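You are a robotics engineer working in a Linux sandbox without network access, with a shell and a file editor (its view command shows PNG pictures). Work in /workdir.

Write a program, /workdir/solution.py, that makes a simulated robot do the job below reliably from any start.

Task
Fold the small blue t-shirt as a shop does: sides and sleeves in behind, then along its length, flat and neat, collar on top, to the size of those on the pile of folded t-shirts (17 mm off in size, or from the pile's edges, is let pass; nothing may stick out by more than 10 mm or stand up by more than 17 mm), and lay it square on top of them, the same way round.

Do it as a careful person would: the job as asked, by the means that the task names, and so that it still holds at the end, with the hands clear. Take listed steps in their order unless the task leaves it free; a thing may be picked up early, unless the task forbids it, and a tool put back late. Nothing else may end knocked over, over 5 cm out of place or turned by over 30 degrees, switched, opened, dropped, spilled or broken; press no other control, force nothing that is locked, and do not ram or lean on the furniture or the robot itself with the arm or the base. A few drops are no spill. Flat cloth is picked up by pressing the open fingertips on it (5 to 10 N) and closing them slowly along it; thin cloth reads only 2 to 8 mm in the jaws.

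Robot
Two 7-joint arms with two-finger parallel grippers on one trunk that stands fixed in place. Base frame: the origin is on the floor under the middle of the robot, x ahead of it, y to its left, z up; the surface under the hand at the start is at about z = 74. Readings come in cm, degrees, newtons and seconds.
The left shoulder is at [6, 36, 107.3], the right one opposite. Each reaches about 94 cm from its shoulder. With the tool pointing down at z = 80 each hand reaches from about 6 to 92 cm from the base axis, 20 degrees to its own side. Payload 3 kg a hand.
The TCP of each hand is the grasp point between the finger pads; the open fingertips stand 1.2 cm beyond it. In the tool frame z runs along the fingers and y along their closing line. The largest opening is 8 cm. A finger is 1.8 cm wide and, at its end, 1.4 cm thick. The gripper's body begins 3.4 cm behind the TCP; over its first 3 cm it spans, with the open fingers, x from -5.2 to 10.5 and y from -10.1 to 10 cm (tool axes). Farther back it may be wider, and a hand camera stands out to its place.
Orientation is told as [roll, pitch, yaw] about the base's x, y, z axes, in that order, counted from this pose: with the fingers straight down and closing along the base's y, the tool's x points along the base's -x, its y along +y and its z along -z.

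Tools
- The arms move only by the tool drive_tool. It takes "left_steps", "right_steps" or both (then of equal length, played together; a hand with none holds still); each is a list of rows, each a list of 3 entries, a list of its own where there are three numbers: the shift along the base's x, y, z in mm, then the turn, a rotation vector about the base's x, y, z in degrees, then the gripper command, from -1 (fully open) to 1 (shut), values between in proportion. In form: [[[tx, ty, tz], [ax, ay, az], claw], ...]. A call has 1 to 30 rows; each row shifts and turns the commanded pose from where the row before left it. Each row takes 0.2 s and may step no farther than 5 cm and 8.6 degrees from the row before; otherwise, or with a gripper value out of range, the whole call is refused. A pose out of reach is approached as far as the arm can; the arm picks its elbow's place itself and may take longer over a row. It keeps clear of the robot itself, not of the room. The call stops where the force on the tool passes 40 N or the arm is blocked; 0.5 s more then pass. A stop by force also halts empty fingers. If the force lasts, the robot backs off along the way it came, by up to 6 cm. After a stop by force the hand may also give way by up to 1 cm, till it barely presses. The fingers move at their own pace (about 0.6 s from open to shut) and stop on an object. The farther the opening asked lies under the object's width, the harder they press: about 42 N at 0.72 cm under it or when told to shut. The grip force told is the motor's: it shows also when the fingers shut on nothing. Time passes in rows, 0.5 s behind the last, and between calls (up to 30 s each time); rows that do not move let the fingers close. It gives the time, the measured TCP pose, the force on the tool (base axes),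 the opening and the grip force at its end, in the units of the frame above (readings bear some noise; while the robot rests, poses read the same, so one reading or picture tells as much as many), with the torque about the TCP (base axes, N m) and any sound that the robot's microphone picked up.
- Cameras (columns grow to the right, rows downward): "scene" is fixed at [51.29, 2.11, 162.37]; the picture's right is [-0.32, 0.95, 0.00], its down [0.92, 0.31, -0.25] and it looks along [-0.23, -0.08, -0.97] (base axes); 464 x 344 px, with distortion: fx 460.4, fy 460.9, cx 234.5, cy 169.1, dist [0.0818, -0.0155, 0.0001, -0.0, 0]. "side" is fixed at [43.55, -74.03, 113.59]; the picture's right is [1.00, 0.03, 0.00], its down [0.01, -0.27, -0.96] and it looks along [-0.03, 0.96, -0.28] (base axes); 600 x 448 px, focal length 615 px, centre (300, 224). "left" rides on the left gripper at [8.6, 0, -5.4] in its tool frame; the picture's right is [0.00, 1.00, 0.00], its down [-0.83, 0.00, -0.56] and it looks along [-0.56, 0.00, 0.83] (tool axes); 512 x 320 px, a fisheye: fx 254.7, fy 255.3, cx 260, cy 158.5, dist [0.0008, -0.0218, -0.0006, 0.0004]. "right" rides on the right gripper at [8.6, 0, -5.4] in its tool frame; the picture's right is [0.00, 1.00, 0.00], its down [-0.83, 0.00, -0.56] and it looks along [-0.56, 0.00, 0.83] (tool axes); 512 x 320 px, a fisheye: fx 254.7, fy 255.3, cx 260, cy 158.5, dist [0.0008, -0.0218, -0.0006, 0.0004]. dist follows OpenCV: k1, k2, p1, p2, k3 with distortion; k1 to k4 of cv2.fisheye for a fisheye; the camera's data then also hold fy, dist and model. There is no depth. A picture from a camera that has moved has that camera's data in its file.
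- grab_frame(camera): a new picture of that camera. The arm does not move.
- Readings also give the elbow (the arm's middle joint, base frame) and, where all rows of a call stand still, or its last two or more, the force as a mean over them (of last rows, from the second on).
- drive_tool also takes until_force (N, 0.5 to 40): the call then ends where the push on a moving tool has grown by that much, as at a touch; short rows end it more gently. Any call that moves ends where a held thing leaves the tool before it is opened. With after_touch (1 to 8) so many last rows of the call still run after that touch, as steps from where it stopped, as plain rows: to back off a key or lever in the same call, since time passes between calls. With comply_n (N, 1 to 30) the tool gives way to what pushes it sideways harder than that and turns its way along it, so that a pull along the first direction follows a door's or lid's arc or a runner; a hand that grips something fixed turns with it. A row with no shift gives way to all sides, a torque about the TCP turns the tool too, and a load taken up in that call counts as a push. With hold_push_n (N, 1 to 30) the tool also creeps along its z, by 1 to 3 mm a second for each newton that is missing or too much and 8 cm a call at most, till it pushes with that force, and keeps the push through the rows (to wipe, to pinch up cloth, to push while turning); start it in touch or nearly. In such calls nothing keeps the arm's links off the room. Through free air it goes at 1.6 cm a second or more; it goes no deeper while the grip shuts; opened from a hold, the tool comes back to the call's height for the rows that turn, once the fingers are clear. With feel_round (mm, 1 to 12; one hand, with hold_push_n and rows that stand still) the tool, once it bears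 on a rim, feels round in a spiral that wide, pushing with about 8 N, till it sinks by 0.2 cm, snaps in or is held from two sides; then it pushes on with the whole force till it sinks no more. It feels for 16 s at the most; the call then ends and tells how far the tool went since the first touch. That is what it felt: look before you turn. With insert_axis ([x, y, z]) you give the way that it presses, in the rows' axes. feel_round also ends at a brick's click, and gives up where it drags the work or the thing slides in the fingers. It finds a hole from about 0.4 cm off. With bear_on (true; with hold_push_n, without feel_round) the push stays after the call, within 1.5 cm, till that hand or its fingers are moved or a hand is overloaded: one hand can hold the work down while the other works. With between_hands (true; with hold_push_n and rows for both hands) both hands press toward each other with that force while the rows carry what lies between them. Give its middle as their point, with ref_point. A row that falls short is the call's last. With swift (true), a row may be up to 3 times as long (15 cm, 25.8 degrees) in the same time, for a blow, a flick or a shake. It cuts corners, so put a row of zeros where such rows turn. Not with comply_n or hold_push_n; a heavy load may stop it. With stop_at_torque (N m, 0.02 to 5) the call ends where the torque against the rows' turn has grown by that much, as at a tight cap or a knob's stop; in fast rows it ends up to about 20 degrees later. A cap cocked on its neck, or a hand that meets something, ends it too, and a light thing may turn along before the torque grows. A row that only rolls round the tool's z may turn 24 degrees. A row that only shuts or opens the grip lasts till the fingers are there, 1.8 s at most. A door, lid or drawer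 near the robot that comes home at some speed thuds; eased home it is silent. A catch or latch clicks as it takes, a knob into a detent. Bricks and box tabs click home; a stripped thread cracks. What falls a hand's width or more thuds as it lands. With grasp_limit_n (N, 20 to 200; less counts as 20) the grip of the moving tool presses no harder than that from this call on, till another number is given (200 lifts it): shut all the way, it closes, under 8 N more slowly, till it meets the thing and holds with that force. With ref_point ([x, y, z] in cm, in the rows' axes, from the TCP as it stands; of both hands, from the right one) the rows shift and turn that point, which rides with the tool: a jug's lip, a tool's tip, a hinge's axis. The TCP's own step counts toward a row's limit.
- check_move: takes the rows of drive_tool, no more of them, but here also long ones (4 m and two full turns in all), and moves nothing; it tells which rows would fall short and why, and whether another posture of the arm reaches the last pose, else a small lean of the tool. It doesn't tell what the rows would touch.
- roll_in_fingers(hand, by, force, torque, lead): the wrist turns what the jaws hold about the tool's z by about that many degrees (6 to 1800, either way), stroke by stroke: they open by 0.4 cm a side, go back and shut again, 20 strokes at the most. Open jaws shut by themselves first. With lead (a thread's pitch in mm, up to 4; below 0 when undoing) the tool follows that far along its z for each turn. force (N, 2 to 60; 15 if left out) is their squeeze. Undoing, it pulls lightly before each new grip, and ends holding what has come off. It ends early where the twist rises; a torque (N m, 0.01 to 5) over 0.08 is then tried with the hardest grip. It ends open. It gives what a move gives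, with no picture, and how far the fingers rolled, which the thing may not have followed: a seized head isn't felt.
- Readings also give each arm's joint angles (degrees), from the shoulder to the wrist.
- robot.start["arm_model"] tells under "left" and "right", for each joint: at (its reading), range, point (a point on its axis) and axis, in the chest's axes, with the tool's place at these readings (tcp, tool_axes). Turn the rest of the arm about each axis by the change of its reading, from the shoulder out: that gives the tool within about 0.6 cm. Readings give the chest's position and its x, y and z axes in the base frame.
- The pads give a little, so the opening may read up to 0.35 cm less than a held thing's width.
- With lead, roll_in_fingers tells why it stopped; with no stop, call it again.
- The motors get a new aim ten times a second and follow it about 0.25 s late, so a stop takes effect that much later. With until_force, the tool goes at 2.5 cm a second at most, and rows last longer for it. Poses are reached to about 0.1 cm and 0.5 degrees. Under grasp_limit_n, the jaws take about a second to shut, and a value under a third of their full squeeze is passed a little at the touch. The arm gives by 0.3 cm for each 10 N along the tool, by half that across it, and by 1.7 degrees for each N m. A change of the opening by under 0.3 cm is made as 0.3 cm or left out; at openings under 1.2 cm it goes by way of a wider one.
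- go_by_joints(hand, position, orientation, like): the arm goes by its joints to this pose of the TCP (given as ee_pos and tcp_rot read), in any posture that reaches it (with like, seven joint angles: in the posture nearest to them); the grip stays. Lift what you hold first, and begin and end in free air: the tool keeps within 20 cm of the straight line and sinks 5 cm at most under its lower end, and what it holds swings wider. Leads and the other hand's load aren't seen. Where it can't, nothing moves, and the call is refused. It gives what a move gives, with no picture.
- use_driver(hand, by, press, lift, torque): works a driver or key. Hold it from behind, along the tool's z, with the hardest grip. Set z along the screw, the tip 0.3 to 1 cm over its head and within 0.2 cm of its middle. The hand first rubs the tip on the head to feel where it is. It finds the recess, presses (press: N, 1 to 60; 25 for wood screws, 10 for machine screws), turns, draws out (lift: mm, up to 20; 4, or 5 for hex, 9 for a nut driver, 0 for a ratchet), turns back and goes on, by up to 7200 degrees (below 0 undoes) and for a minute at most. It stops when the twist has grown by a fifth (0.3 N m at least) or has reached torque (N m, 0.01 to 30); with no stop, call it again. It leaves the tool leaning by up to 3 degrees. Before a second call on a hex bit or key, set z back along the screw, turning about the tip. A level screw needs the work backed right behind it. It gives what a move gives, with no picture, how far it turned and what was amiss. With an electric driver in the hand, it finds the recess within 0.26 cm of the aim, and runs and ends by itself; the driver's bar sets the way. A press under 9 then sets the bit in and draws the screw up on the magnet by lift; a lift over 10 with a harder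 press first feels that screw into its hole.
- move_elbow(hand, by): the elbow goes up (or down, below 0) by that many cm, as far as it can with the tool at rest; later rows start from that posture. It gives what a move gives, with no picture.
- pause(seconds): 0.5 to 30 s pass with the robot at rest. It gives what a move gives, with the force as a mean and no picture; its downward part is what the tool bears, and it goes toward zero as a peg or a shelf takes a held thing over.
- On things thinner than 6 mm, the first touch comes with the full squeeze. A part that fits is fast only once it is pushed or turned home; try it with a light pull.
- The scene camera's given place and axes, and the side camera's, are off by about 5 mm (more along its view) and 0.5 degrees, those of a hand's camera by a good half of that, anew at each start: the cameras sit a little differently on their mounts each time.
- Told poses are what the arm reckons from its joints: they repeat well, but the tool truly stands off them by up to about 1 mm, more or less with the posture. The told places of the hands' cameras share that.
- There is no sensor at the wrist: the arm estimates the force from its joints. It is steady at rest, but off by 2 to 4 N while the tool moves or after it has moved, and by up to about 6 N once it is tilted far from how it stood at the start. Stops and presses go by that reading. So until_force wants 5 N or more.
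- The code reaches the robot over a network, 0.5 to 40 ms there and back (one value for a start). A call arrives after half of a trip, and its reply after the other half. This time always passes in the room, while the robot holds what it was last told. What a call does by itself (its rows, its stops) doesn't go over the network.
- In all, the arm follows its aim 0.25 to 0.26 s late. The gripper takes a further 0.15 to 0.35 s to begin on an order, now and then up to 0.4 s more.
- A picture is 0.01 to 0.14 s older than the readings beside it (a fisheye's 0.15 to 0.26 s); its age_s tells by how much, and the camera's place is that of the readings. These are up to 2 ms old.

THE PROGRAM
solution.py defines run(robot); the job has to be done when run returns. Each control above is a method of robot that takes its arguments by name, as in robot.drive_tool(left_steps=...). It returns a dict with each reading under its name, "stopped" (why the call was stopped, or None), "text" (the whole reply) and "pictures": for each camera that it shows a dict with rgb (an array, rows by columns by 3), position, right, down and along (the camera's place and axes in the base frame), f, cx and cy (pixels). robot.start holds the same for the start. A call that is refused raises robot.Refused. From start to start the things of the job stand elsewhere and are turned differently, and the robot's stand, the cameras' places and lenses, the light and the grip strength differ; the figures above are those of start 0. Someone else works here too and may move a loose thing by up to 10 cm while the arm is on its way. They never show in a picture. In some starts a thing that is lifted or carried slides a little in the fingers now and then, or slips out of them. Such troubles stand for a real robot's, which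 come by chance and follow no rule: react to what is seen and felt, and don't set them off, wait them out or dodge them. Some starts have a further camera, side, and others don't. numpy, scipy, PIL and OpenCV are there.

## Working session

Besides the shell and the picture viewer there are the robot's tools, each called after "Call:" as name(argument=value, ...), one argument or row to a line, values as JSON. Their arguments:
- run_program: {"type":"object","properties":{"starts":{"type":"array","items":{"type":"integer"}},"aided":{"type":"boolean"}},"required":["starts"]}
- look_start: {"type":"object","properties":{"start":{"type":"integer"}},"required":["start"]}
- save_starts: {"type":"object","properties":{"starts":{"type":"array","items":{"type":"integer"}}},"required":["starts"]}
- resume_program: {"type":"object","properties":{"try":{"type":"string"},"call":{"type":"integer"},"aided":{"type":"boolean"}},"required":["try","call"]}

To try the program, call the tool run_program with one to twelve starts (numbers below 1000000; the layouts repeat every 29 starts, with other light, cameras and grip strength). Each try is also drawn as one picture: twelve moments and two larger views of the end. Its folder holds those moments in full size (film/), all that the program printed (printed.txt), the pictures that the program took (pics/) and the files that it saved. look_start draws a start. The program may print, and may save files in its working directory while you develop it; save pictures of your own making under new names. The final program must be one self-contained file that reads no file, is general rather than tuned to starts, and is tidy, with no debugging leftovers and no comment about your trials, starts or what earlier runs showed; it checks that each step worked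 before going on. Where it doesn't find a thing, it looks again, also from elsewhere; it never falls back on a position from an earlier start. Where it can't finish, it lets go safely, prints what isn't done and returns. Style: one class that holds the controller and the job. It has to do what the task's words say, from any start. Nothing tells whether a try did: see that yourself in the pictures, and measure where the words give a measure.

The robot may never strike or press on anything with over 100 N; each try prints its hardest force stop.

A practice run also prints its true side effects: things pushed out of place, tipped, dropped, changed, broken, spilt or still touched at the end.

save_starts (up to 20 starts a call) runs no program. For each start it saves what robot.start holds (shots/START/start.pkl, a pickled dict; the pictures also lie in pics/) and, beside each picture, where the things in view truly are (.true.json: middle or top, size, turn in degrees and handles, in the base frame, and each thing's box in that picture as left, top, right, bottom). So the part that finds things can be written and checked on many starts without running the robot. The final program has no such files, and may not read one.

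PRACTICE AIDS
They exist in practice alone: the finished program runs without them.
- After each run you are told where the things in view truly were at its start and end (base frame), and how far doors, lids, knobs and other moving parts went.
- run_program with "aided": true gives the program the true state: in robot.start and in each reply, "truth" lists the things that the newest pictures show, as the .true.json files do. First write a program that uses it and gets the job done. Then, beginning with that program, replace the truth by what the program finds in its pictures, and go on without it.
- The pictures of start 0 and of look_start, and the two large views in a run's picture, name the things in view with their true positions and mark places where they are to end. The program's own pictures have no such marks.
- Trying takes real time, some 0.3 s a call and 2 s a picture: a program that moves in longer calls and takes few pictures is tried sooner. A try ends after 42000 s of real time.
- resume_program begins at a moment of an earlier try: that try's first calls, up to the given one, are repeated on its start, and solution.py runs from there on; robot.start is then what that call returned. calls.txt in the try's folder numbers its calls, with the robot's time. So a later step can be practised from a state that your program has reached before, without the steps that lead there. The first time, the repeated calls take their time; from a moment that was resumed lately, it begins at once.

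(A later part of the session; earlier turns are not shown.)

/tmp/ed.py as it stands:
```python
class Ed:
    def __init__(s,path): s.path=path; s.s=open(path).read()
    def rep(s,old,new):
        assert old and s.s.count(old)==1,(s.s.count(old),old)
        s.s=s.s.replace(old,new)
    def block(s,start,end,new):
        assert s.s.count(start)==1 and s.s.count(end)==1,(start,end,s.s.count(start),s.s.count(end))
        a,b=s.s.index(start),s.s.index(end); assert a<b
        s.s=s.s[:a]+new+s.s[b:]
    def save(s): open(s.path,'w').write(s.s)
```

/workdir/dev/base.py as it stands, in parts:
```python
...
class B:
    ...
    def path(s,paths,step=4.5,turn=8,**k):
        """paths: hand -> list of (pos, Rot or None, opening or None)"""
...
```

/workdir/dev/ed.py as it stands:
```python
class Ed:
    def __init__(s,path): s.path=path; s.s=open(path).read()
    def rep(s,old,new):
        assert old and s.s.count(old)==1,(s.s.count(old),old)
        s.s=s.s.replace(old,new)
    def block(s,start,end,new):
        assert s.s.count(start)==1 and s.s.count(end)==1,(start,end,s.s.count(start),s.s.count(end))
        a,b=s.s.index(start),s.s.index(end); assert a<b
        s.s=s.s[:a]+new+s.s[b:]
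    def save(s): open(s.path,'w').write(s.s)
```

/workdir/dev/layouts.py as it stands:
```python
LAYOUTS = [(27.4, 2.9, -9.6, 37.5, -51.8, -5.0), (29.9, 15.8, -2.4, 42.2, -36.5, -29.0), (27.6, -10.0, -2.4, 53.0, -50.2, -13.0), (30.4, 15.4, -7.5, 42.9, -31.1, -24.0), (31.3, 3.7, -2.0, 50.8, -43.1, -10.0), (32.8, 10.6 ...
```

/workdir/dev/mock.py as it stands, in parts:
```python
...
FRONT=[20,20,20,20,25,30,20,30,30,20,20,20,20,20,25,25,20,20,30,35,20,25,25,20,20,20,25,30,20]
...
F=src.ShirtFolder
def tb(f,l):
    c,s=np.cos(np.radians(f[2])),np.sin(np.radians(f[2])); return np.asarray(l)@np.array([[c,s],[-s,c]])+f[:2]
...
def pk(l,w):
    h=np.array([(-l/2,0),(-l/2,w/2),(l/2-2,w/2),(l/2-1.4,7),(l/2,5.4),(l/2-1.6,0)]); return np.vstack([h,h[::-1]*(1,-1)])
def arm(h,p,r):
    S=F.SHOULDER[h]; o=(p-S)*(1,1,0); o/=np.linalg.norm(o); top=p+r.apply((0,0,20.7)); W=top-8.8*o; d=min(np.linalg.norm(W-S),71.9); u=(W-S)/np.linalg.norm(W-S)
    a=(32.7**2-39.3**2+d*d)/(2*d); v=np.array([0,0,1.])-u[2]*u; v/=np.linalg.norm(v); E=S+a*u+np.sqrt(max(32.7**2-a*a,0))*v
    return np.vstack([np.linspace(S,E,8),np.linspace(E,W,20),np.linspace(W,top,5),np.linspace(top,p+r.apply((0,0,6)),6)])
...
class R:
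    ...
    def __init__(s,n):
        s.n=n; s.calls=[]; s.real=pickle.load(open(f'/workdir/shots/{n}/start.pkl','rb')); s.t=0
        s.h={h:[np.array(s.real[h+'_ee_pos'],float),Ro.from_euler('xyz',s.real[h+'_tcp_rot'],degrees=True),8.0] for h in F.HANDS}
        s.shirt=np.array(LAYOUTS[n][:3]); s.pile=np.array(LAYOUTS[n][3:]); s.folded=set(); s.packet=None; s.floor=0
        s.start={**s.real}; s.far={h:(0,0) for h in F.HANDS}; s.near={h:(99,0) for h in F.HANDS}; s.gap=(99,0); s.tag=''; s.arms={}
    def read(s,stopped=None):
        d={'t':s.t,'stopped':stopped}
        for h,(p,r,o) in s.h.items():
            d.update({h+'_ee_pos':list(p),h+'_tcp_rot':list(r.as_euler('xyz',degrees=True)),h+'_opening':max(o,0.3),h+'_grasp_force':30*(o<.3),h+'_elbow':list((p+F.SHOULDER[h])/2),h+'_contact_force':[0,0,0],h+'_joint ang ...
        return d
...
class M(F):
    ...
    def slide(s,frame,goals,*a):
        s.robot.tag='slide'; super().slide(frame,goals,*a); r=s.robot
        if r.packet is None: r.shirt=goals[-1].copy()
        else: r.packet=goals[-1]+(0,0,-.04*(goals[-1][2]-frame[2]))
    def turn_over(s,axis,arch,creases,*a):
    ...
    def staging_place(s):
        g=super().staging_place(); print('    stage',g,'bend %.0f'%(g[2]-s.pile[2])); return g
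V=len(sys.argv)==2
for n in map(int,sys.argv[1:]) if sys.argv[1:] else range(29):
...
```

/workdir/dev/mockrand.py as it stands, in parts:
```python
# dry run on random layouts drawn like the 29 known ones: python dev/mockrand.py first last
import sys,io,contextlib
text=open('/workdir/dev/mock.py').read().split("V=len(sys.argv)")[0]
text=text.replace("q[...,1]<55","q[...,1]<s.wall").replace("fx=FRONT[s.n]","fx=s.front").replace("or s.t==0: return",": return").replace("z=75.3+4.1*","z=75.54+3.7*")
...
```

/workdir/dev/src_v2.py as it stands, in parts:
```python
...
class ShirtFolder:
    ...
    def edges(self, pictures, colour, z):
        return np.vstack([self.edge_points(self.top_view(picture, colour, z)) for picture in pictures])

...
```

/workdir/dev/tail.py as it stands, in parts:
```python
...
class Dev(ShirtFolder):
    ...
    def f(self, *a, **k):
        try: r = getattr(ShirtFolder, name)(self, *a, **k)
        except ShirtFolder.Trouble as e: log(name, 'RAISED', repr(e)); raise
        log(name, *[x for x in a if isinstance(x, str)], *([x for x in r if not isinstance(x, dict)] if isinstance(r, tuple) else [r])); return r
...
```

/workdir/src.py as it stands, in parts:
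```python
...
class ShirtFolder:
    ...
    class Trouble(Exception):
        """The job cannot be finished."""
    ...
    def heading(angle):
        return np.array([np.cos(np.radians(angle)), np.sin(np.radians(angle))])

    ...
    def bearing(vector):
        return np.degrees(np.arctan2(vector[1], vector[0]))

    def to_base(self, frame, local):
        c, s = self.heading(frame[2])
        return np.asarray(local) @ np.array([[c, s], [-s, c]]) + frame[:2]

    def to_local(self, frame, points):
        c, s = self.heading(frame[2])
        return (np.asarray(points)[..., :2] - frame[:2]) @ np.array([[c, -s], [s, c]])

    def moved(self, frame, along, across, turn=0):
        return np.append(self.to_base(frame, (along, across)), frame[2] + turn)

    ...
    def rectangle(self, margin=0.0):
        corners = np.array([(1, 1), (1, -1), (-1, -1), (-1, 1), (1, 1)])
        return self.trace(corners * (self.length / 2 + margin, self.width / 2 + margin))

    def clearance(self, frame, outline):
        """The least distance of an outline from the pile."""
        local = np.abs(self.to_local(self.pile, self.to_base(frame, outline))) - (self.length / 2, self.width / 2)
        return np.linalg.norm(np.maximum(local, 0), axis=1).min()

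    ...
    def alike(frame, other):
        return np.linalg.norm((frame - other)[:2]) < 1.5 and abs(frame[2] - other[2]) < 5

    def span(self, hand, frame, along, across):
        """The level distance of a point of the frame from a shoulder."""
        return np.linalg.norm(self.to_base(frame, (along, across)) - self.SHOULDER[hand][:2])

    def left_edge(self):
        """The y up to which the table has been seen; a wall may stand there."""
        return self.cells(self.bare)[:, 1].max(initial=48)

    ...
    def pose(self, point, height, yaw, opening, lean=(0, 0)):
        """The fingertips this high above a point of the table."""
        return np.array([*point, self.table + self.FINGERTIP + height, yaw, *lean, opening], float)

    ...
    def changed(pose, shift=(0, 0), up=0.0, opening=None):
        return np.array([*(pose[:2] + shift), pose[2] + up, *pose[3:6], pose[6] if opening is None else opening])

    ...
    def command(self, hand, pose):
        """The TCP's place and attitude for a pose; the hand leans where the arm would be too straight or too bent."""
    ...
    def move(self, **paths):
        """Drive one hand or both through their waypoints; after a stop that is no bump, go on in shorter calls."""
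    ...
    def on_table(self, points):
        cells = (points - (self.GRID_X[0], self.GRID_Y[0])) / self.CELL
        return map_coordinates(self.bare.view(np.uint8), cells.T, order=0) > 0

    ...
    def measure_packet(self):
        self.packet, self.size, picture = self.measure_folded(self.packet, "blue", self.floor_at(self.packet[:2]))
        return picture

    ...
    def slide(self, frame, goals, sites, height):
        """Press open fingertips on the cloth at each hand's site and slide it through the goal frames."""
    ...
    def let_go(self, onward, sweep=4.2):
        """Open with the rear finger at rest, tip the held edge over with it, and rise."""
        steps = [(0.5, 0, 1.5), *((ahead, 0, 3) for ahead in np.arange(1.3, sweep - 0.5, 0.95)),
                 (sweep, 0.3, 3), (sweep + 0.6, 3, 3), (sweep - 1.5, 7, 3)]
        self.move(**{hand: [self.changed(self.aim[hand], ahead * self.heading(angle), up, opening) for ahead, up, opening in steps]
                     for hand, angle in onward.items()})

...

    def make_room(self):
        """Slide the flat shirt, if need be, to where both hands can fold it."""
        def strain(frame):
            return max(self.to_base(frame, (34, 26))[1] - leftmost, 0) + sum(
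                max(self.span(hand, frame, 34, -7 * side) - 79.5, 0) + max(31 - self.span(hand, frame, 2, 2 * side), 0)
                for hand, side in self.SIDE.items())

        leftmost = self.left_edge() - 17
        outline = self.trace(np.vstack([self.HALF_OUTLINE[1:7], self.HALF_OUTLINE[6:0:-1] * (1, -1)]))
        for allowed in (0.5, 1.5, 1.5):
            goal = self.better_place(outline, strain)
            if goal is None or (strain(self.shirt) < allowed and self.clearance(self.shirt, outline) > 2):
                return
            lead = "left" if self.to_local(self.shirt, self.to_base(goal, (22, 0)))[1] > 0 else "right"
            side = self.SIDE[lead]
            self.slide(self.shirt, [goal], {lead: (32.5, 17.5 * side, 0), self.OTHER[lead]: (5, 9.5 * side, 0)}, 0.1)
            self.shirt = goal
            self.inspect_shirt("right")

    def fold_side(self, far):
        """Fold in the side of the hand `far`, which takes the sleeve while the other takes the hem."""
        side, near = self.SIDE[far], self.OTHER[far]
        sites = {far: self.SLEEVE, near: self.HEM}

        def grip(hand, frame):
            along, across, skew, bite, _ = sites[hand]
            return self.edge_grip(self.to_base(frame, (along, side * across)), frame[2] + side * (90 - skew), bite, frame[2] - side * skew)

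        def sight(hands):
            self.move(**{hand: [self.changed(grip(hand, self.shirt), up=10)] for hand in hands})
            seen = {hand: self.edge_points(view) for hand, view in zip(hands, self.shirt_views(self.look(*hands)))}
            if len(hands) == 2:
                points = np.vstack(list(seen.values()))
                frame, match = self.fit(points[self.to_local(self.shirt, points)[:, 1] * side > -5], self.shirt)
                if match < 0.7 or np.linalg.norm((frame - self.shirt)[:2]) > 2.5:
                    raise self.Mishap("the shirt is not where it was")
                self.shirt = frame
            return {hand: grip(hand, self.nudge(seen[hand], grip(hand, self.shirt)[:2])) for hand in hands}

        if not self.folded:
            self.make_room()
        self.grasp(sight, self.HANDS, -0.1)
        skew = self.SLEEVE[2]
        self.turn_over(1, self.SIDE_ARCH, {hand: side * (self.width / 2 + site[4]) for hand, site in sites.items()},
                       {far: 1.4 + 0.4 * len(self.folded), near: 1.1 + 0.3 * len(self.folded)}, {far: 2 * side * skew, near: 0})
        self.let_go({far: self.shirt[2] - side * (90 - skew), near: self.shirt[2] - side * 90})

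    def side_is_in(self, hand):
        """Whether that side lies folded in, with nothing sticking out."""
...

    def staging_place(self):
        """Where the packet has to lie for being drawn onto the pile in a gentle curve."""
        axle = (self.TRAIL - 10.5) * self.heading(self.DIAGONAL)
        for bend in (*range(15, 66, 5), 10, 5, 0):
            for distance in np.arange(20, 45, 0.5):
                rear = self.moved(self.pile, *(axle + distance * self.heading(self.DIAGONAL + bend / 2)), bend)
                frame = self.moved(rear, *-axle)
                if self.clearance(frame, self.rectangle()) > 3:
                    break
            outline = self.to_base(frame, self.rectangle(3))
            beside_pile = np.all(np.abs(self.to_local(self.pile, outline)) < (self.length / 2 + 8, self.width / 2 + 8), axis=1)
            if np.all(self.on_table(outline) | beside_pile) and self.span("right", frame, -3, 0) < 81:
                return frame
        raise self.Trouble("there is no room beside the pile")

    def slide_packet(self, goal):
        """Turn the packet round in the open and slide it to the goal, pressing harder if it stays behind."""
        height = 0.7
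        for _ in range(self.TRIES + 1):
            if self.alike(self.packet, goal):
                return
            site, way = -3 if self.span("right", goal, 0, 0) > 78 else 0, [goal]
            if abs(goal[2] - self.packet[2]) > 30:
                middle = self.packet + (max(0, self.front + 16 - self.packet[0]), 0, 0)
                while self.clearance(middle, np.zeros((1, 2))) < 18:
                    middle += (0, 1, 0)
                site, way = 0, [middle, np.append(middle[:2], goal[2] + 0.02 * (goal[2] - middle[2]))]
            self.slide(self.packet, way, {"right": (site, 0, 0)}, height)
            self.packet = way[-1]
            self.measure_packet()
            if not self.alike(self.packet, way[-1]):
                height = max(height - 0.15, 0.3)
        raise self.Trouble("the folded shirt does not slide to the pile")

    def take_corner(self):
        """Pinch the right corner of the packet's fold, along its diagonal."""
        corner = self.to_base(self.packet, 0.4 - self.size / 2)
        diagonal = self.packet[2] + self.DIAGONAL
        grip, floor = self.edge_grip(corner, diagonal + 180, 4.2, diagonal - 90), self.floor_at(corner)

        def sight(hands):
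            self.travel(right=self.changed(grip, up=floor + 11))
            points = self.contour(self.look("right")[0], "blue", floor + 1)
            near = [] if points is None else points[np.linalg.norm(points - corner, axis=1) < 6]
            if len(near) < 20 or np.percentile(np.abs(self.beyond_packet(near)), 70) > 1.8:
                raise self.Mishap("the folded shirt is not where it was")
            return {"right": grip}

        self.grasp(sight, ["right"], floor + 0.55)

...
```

```bash
cd /workdir; cat > dev/armfit.py <<'EOF'
import sys
text=open('/workdir/dev/mock.py').read().split("V=len(sys.argv)")[0]; exec(text)
from scipy.optimize import least_squares
r=R(0); f=M(r); f.width=18.9; g=np.random.default_rng(0); D=[]
for i in range(900):
    S=np.array([g.uniform(21,40),g.uniform(-14,20),g.uniform(-24,24)]); far=['left','right'][i%2]; near=f.OTHER[far]; side=f.SIDE[far]
    if f.span(far,S,34,-7*side)>82: continue
    gaps=[]
    for (a,b,h) in ((25.9-1.3,16.65-1.15,0),(10.7,8.9,6),(-3.1,2.2,1.5),(-7.9,-2.6,4),(-5.8,-.5,8)):
        A=[]
        for hand,pt in ((far,(34,a*side)),(near,(1.8,b*side))):
            p,at=f.command(hand,f.pose(f.to_base(S,pt),h*(2 if hand==far and h==6 else 1),S[2],0)); A.append(arm(hand,p,at))
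        gaps.append(np.linalg.norm(A[0][:,None]-A[1],axis=2).min())
    sh=F.SHOULDER[far][:2]; tip=f.to_base(S,(34,-7*side)); line=np.append(sh,f.bearing(tip-sh)); al,ac=f.to_local(line,f.to_base(S,(2,-2*side)))
    D.append((min(gaps),np.argmin(gaps),np.linalg.norm(tip-sh),al,-side*ac,*S,side))
D=np.array(D); print(np.bincount(D[D[:,0]<15,1].astype(int)))
K=D[D[:,0]<17]
for name,mod,x0 in (('lin',lambda p,K:p[0]+p[1]*K[:,2]+p[2]*K[:,4],(0,0,0)),('hyp',lambda p,K:np.hypot(K[:,4]-p[0],p[1]*(p[2]-K[:,2])),(0,1,85))):
    s=least_squares(lambda p:mod(p,K)-K[:,0],x0); e=mod(s.x,D)-D[:,0]; print(name,np.round(s.x,3).tolist(),'rms',np.sqrt(np.mean(s.fun**2)),'max',np.abs(s.fun).max(),'false alarms',((mod(s.x,D)<12.5)&(D[:,0]>14.5)).sum(),'missed',((mod(s.x,D)>13)&(D[:,0]<11.5)).sum(),len(K))
print(D[np.argsort(D[:,0])][:200:8])
EOF
python dev/armfit.py
```

```text
[  0   0   0  35 176]
lin [40.574, -0.428, 0.481] rms 0.8506575849057414 max 3.559866181667653 false alarms 0 missed 4 330
hyp [4.06, 0.486, 97.922] rms 1.2036562780256954 max 6.336977573497554 false alarms 0 missed 6 330
[[  7.9   4.   80.4  48.5   5.4  39.8   4.7 -19.3   1. ]
 [  8.9   4.   78.   46.1   5.8  35.3   3.4 -23.    1. ]
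 [  9.6   3.   81.3  52.6  15.1  21.3  13.7  19.8  -1. ]
 [  9.9   4.   75.2  43.    2.7  38.  -11.1  22.5  -1. ]
 [ 10.5   4.   79.3  48.2   9.   34.1  -0.8 -17.5   1. ]
 [ 10.9   4.   73.7  41.5   3.4  38.   13.4 -17.5   1. ]
 [ 11.1   4.   80.6  50.   10.8  39.4   1.   -6.1   1. ]
 [ 11.2   4.   76.7  45.4   8.2  30.9   0.5 -22.1   1. ]
 [ 11.4   4.   72.4  40.   -0.9  39.7  18.7 -23.9   1. ]
 [ 11.7   4.   75.6  44.1   7.8  33.9  -4.6  16.4  -1. ]
 [ 11.9   4.   73.3  41.4   5.7  36.8  12.  -12.3   1. ]
 [ 12.2   4.   79.8  49.6  11.7  37.2   0.6   6.5  -1. ]
 [ 12.3   4.   73.3  41.7   6.8  37.3  12.   -8.3   1. ]
 [ 12.7   4.   72.1  40.3   6.2  37.  -13.9   8.   -1. ]
 [ 13.    4.   72.   40.3   7.   37.2  14.   -5.2   1. ]
 [ 13.3   4.   78.3  48.2  12.1  30.5   4.   13.7  -1. ]
 [ 13.6   3.   79.5  50.   13.3  36.8   2.    2.6  -1. ]
 [ 13.7   3.   81.6  53.2  15.5  31.5  10.    6.9  -1. ]
 [ 13.9   4.   70.3  38.7   7.1  28.5  -7.1  21.   -1. ]
 [ 14.1   4.   70.9  39.5   8.2  37.8  16.    2.4   1. ]
 [ 14.2   4.   70.9  39.7   8.6  30.7  -7.4  13.4  -1. ]
 [ 14.3   3.   81.1  52.9  16.1  35.2   7.7   0.2  -1. ]
 [ 14.5   4.   70.   38.7   8.5  27.2   5.8 -19.    1. ]
 [ 14.7   4.   73.1  42.6  10.9  39.9  12.8   8.3   1. ]
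 [ 14.8   4.   73.6  43.3  11.5  33.   -3.9   5.6  -1. ]]
```

```bash
cd /workdir; python - <<'EOF'
import sys; sys.path.insert(0,'dev')
from ed import Ed
e=Ed('src.py')
e.block('''    def make_room(self):''','''        leftmost = self.left_edge() - 17''','''    def crowding(self, hand, frame, far, near):
        """How much too closely an arm that reaches for a far point passes the other hand; the straighter, the lower it is."""
        line = np.append(self.SHOULDER[hand][:2], self.bearing(self.to_base(frame, far) - self.SHOULDER[hand][:2]))
        passing = -self.SIDE[hand] * self.to_local(line, self.to_base(frame, near))[1]
        return max(0.6 * (self.span(hand, frame, *far) - 1.1 * passing - 64.5), 0)

    def make_room(self):
        """Slide the flat shirt, if need be, to where both hands can fold it."""
        def strain(frame):
            return max(self.to_base(frame, (34, 26))[1] - leftmost, 0) + sum(
                max(self.span(hand, frame, 34, -7 * side) - 79.5, 0) + max(31 - self.span(hand, frame, 2, 2 * side), 0)
                + self.crowding(hand, frame, (34, -7 * side), (2, -2 * side)) for hand, side in self.SIDE.items())

''')
e.block('''    def staging_place(self):''','''    def slide_packet(self''','''    def staging_place(self):
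        """Where the packet has to lie for being drawn onto the pile in a gentle curve, clear of walls and edges."""
        axle, choices = (self.TRAIL - 10.5) * self.heading(self.DIAGONAL), []
        for bend in range(0, 66, 5):
            for distance in np.arange(20, 45, 0.5):
                rear = self.moved(self.pile, *(axle + distance * self.heading(self.DIAGONAL + bend / 2)), bend)
                frame = self.moved(rear, *-axle)
                if self.clearance(frame, self.rectangle()) > 3:
                    break
            for spare in np.arange(3, -2, -0.5):
                outline = self.to_base(frame, self.rectangle(spare))
                beside_pile = np.all(np.abs(self.to_local(self.pile, outline)) < (self.length / 2 + 8, self.width / 2 + 8), axis=1)
                if np.all(self.on_table(outline) | beside_pile) and self.span("right", frame, -3, 0) < 81:
                    choices.append((max(bend - 15, 45 - 3 * bend) + 3 * (3 - spare) ** 2, frame))
        if not choices:
            raise self.Trouble("there is no room beside the pile")
        return min(choices, key=lambda choice: choice[0])[1]

''')
e.save()
e=Ed('dev/mock.py')
e.rep("        else: r.packet=goals[-1]+","""        else:
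            for a,b in zip([frame]+goals,goals):
                for q in np.linspace(a,b,20): r.rub=min(r.rub,s.clearance(q,s.rectangle())); r.back=min(r.back,getattr(r,'front',FRONT[r.n])+75-tb(q,pk(22.6,18.9))[:,0].max())
            r.packet=goals[-1]+""")
e.rep("s.tag=''; s.arms={}","s.tag=''; s.arms={}; s.rub=s.back=99")
e.save()
e=Ed('dev/mockrand.py')
e.rep("          'far',","          *(['RUB %.1f'%r.rub] if r.rub<1.5 else []),*(['BACK %.1f'%r.back] if r.back<2 else []),'far',")
e.save()
EOF
(OMP_NUM_THREADS=1 python dev/mockrand.py 100 160 > /tmp/r1.txt 2>&1 &) ; OMP_NUM_THREADS=1 python dev/mockrand.py 160 220 > /tmp/r2.txt 2>&1; sleep 15; cat /tmp/r1.txt /tmp/r2.txt | grep -v -E "OK bend (15|20|25) far near ARMS$" | cut -c1-330; cat /tmp/r1.txt /tmp/r2.txt | wc -l
```

```text
101 30 55 [38.5 -1.2 -3.8] [ 63.1 -50.4  -9.5] OK bend 15 far 71.5pinch near ARMS
103 25 60 [30.2  3.2 -6.1] [ 58.8 -38.7 -27.2] OK bend 30 RUB 0.0 BACK 0.9 far near ARMS
117 30 55 [36.5  1.  -3.1] [ 52.3 -48.4  -7.6] OK bend 15 far near WALL 3.5 ARMS
119 20 55 [22.5 -8.8  5.4] [ 38.5 -47.8 -33.1] OK bend 15 RUB 1.5 far near 19.9letgo1 ARMS
121 25 55 [34.4 -7.5 12.2] [ 55.9 -45.3  -7.9] OK bend 15 far near ARMS letgo21:12.8
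122 30 55 [ 34.3   5.4 -10.2] [ 55.8 -49.3 -29.7] OK bend 35 RUB 1.0 far near ARMS
123 25 50 [27.4 -6.4  7.3] [ 56.2 -56.1 -15.6] OK bend 15 far near WALL -0.2 ARMS
126 20 55 [ 30.   10.9 -21.5] [ 45.4 -42.1 -14.7] OK bend 15 far near GAP 3.5 after ARMS
131 25 60 [31.6  0.2 16.8] [ 59.2 -45.7   5.4] OK bend 15 far near ARMS letgo21:12.2
139 20 60 [21.4  6.5  3.1] [ 38.5 -44.2 -18.9] OK bend 15 far near 20.5letgo1 ARMS
141 20 65 [28.1 12.2 -7.4] [ 51.3 -37.4 -20.1] OK bend 20 RUB 1.3 far near ARMS
142 20 55 [26.9 -6.8  0.6] [ 52.9 -42.7 -17.2] OK bend 20 RUB 1.2 far near ARMS
143 20 70 [ 26.2  17.8 -15.4] [ 52.4 -29.6 -26.9] OK bend 30 RUB 0.3 far near ARMS
146 30 55 [34.6 -2.1  5.1] [ 49.8 -41.3  15.7] OK bend 15 far near WALL 3.5 ARMS
148 25 60 [32.9  1.3  0.3] [ 58.5 -45.3 -19.6] OK bend 20 RUB 1.4 BACK 1.6 far near ARMS
149 20 55 [22.3 -2.1 -5.2] [ 40.5 -45.9  34.5] OK bend 15 far near GAP 3.9 slide ARMS
150 20 70 [28.7 18.3 -8.2] [ 49.8 -34.9 -27.5] OK bend 35 RUB 0.5 far near ARMS
151 20 55 [ 27.3   6.9 -10.9] [ 50.4 -50.6 -25.4] OK bend 30 RUB 1.3 far near ARMS
155 20 55 [ 25.1   1.5 -15.4] [ 40.  -44.9 -20.3] OK bend 15 far near GAP 3.6 after ARMS
158 20 70 [25.5 17.2  0.4] [ 38.1 -34.1 -29.8] OK bend 15 far near 15.3letgo1 ARMS
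160 25 60 [28.7  2.7 -2.3] [ 48.4 -39.2 -34.3] OK bend 15 RUB 1.2 far near ARMS
163 30 50 [ 37.5 -18.   20.5] [ 55.8 -49.4 -29.2] OK bend 20 RUB 0.9 far near ARMS
164 20 55 [23.9  0.1  4.2] [ 53.9 -46.4 -32.8] OK bend 35 RUB 0.0 BACK 0.5 far near ARMS
170 25 65 [34.5  0.7  8.5] [ 48.  -35.4 -32. ] OK bend 15 RUB 1.3 far near ARMS
172 20 70 [26.9  9.7 13.9] [ 43.5 -30.1   4.3] OK bend 15 far near GAP 3.1 slide ARMS
175 20 55 [27.7 -6.7  5.1] [ 52.2 -51.3   8.6] OK bend 15 far near WALL 3.5 ARMS
179 20 70 [25.  13.8 11.5] [ 42.6 -36.2   7.2] OK bend 15 far near GAP 3.0 slide ARMS
183 20 60 [30.   3.4  3.8] [ 53.3 -45.7 -32.2] OK bend 45 RUB 0.4 BACK 1.5 far near ARMS
185 20 60 [ 24.2   8.9 -11. ] [ 40.2 -35.3 -13.7] OK bend 15 far near 19.2letgo1 ARMS
187 20 55 [25.6  3.6 -8. ] [ 47.1 -48.2 -24.4] OK bend 20 RUB 1.4 far near ARMS
189 20 55 [24.9 -4.1 -2.7] [ 37.5 -42.3 -31. ] OK bend 15 far near 16.6letgo1 ARMS
190 20 50 [ 31.2  -3.5 -12.1] [ 52.6 -52.4 -26.7] OK bend 30 RUB 1.0 far near ARMS
191 20 60 [ 27.5   8.3 -20.2] [ 54.2 -43.5  11. ] OK bend 15 far near GAP 2.6 after ARMS
192 20 55 [28.4 -2.4  8.6] [ 38.7 -44.2 -30.7] OK bend 15 far near 18.5letgo1 ARMS
194 30 70 [33.   9.9  8.9] [ 63.7 -28.6 -13.6] OK bend 65 RUB 1.0 far near ARMS
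196 30 60 [ 38.7   5.2 -16. ] [ 47.2 -35.9  -9.2] OK bend 15 far near ARMS slide0:12.7
197 30 65 [38.7  5.4  5.2] [ 62.5 -41.8 -33.5] OK bend 55 RUB 0.1 far 70.8pinch near ARMS
198 30 70 [30.8 11.6  2.3] [ 62.8 -30.5 -22.4] OK bend 65 RUB 1.0 far near ARMS
199 20 55 [30.4 -5.2 -2.5] [ 54.  -50.  -19.7] OK bend 20 RUB 1.4 BACK 1.2 far near ARMS
200 20 55 [23.8 -0.6  3.9] [ 52.9 -46.3 -27. ] OK bend 30 RUB 0.5 BACK 1.7 far near ARMS
204 20 65 [26.6 11.3 -0.5] [ 40.5 -30.7 -16. ] OK bend 15 far near 18.8letgo1 ARMS
213 25 65 [29.2  9.4 -0.1] [ 56.6 -40.2 -29. ] OK bend 40 RUB 0.1 far near ARMS
219 25 55 [30.5  7.1 -9.6] [ 56.8 -40.7 -21.5] OK bend 20 RUB 1.1 far near ARMS
120
```

```bash
cd /workdir; python - <<'EOF'
import sys; sys.path.insert(0,'dev')
from ed import Ed
e=Ed('src.py')
e.rep('''        self.let_go({far: self.shirt[2] - side * (90 - skew), near: self.shirt[2] - side * 90})
''','''        self.let_go({far: self.shirt[2] - side * (90 - skew), near: self.shirt[2] - side * 90})
        self.move(**{far: [self.changed(self.aim[far], 18 * self.heading(self.shirt[2] + side * 90), 5)]})
''')
e.block('''    def slide_packet(self''','''    def take_corner(self''','''    def way_past_pile(self, begin, goal):
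        """Frames through which the packet gets to the goal without brushing the pile."""
        for detour in range(0, 21, 4):
            corner = goal + (0, detour, 0)
            if min(self.clearance(frame, self.rectangle()) for frame in np.linspace(begin, corner, 20)[5:]) > 2.2:
                return [corner, goal] if detour else [goal]
        return [goal]

    def slide_packet(self, goal):
        """Turn the packet round in the open and slide it to the goal, pressing harder if it stays behind."""
        height = 0.7
        for _ in range(self.TRIES + 1):
            if self.alike(self.packet, goal):
                return
            site, way = -3 if self.span("right", goal, 0, 0) > 78 else 0, self.way_past_pile(self.packet, goal)
            if abs(goal[2] - self.packet[2]) > 30:
                middle = self.packet + (max(0, self.front + 16 - self.packet[0]), 0, 0)
                while self.clearance(middle, np.zeros((1, 2))) < 18:
                    middle += (0, 1, 0)
                site, way = 0, [middle, np.append(middle[:2], goal[2] + 0.02 * (goal[2] - middle[2]))]
            self.slide(self.packet, way, {"right": (site, 0, 0)}, height)
            self.packet = way[-1]
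            self.measure_packet()
            if not self.alike(self.packet, way[-1]):
                height = max(height - 0.15, 0.3)
        raise self.Trouble("the folded shirt does not slide to the pile")

''')
e.save()
EOF
S="103 122 126 143 150 155 164 183 191 194 197 198 200 213 101 121 131 172"; python dev/mockrand.py - $S | grep -E "^[0-9]" | cut -c1-250
```

```text
103 25 60 [30.2  3.2 -6.1] [ 58.8 -38.7 -27.2] OK bend 30 BACK 0.9 far near ARMS
122 30 55 [ 34.3   5.4 -10.2] [ 55.8 -49.3 -29.7] OK bend 35 far near ARMS
126 20 55 [ 30.   10.9 -21.5] [ 45.4 -42.1 -14.7] OK bend 15 far near ARMS
143 20 70 [ 26.2  17.8 -15.4] [ 52.4 -29.6 -26.9] OK bend 30 far near ARMS
150 20 70 [28.7 18.3 -8.2] [ 49.8 -34.9 -27.5] OK bend 35 far near ARMS
155 20 55 [ 25.1   1.5 -15.4] [ 40.  -44.9 -20.3] OK bend 15 far near ARMS
164 20 55 [23.9  0.1  4.2] [ 53.9 -46.4 -32.8] OK bend 35 BACK 0.5 far near ARMS
183 20 60 [30.   3.4  3.8] [ 53.3 -45.7 -32.2] OK bend 45 BACK 1.5 far near ARMS
191 20 60 [ 27.5   8.3 -20.2] [ 54.2 -43.5  11. ] OK bend 15 far near ARMS
194 30 70 [33.   9.9  8.9] [ 63.7 -28.6 -13.6] OK bend 65 far near ARMS
197 30 65 [38.7  5.4  5.2] [ 62.5 -41.8 -33.5] OK bend 55 far 70.8pinch near ARMS
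198 30 70 [30.8 11.6  2.3] [ 62.8 -30.5 -22.4] OK bend 65 far near ARMS
200 20 55 [23.8 -0.6  3.9] [ 52.9 -46.3 -27. ] OK bend 30 BACK 1.7 far near ARMS
213 25 65 [29.2  9.4 -0.1] [ 56.6 -40.2 -29. ] OK bend 40 far near ARMS
101 30 55 [38.5 -1.2 -3.8] [ 63.1 -50.4  -9.5] OK bend 15 far 71.5pinch near ARMS
121 25 55 [34.4 -7.5 12.2] [ 55.9 -45.3  -7.9] OK bend 15 far near ARMS letgo21:12.8
131 25 60 [31.6  0.2 16.8] [ 59.2 -45.7   5.4] OK bend 15 far near ARMS letgo21:12.2
172 20 70 [26.9  9.7 13.9] [ 43.5 -30.1   4.3] OK bend 15 far near GAP 3.1 slide ARMS
```

```bash
cd /workdir && ls && wc -l src.py && cat dev/var.py && cat dev/tail.py
```

```text
dev
pics
runs
shots
solution.py
src.py
start0
961 src.py
VARIANTS={349:dict(SLIP=('side0',1,'left')),350:dict(SLIP=('side1',2,'left')),351:dict(SLIP=('length',1,'left')),352:dict(SLIP=('length',2,'right')),
 353:dict(SLIP=('drag',1,'right')),354:dict(SLIP=('drag',3,'right')),356:dict(SLIP=('drag',4,'right')),
 357:dict(FAKE={'side0':('shirt',(-5,6,6))}),358:dict(FAKE={'length':('shirt',(4,-8,-5))}),
 359:dict(FAKE={'lay':('pile',(5,-7,0)),'stage':('pile',(-3,6,0))}),360:dict(FAKE={'corner':('packet',(-4,6,0))}),
 361:dict(FAKE={'side1':('shirt',(6,6,0)),'slide':('packet',(5,6,0))})}
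Base=Dev
class Dev(Base):
    SLIP=None; FAKE={}; phase=None; count=0
    def fake(self,key):
        if key in self.FAKE:
            name,d=self.FAKE.pop(key); setattr(self,name,getattr(self,name)+d); log('FAKE',key,name,d)
    def move(self,**paths):
        super().move(**paths)
        if self.phase and self.SLIP:
            self.count+=1
            if (self.phase,self.count)==self.SLIP[:2]:
                h=self.SLIP[2]; self.SLIP=None; log('SLIP',self.phase,h); p=self.aim[h]
                self.drive({h:[self.changed(p,opening=2.5)]*3+[p]*3})
    def turn_over(self,axis,*a):
        self.phase,self.count='side%d'%len(self.folded) if axis else 'length',0
        try: super().turn_over(axis,*a)
        finally: self.phase=None
    def draw_onto_pile(self):
        self.phase,self.count='drag',0
        try: super().draw_onto_pile()
        finally: self.phase=None
    def grasp(self,sight,hands,height):
        if len(hands)==2: self.fake('side%d'%len(self.folded) if len(self.folded)<2 else 'length')
        super().grasp(sight,hands,height)
    def lay_on_pile(self): self.fake('lay'); super().lay_on_pile()
    def staging_place(self): self.fake('stage'); return super().staging_place()
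    def slide_packet(self,goal): self.fake('slide'); super().slide_packet(goal)
    def take_corner(self): self.fake('corner'); super().take_corner()


import os, pickle, time, traceback
START = int(os.getcwd().split('start')[-1]) if 'start' in os.getcwd() else 0
np.set_printoptions(precision=2, suppress=True, linewidth=250)
def log(*a):
    with open('log.txt', 'a') as f: print(*[round(float(x), 2) if isinstance(x, (float, np.floating)) else np.array(x) if isinstance(x, (list, tuple)) and x and isinstance(x[0], (float, np.floating)) else x for x in a], file=f)
class Dev(ShirtFolder):
    n = 0; truth = None; LIMIT = None; PATS = ()
    def snap(self, tag, *cams):
        out = []
        for c in cams:
            try: r = self.robot.grab_frame(camera=c)
            except Exception: continue
            p = r['pictures'][c]; out.append(self.corrected(c, p)); self.truth = r.get('truth')
            pickle.dump(out[-1], open(f'{self.n:02d}{tag}_{c}.pkl', 'wb')); cv2.imwrite(f'{self.n:02d}{tag}_{c}.png', p['rgb'][..., ::-1])
        self.n += 1
        return out
    def look(self, *cams):
        out = self.snap('look', *cams); log('  look', self.n - 1)
        for t in self.truth or []:
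            if 'red t' in t['name']: log('  Tred', t['centre'], t['yaw'] + 90)
            if 'blue t' in t['name']: log('  Tblue', t['centre'], t['own_corners'], t['neck'], 'top', t['top_z'], t['corners'])
        return out
    def show(self, hands, stopped):
        s = self.state
        log('  t=%.1f' % s['t'], stopped or '', *['|%s %s err%s F%s o%.2f g%.0f' % (h[0], s[h+'_ee_pos'], self.place_of(h)-self.sent[h][0], s[h+'_contact_force'], s[h+'_opening'], s[h+'_grasp_force']) for h in hands])
        log('    J', *['%s %s' % (s[h+'_elbow'], s[h+'_joint angles']) for h in hands])
    def drive(self, rows, **o):
        if self.LIMIT and not o: o['grasp_limit_n'] = self.LIMIT
        stopped = super().drive(rows, **o); self.show(rows, stopped)
        if stopped and not o: log('STOP', {h: p[-1] for h, p in rows.items()}, stopped, self.state['text'][600:1200].replace('\n', ' / '))
        return stopped
    def raise_elbow(self, hand):
        t = self.state['t']; super().raise_elbow(hand)
        if self.state['t'] != t: log('elbow', hand); self.show([hand], self.state['stopped'])
    def pinch(self, grips, *a, **k):
        r = super().pinch(grips, *a, **k); log('pinch', [(self.state[h+'_opening'], self.state[h+'_grasp_force']) for h in grips]); return r
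    def fit(self, points, frame):
        f, m = super().fit(points, frame)
        if len(points): b = self.outside(self.shape(), self.to_local(f, points)); log('fit', len(self.folded), f, m, 'stray', np.percentile(np.append(b[b < 18], 0), 98))
        return f, m
    def beyond_packet(self, points):
        b = super().beyond_packet(points); log('corner', len(points), np.percentile(np.abs(b), 70), np.median(b)); return b
    def trailing_corner(self, track):
        v = super().trailing_corner(track); log('tail', self.to_local(track, self.aim['right']), v); return v
def logged(name):
    def f(self, *a, **k):
        try: r = getattr(ShirtFolder, name)(self, *a, **k)
        except ShirtFolder.Trouble as e: log(name, 'RAISED', repr(e)); raise
        log(name, *[x for x in a if isinstance(x, str)], *([x for x in r if not isinstance(x, dict)] if isinstance(r, tuple) else [r])); return r
    setattr(Dev, name, f)
for name in 'feel measure_folded better_place staging_place side_is_in length_is_folded lies_on_pile fold_side fold_length lay_on_pile square_up'.split(): logged(name)
def run(robot):
    d = Dev(robot); d.__dict__.update(VARIANTS.get(START, {})); log(VARIANTS.get(START, {}))
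    try:
        d.run()
    except Exception as e: log('EXC', traceback.format_exc(limit=-4)); print('EXC', repr(e)[:150])
    d.snap('end', 'side', 'scene')
```

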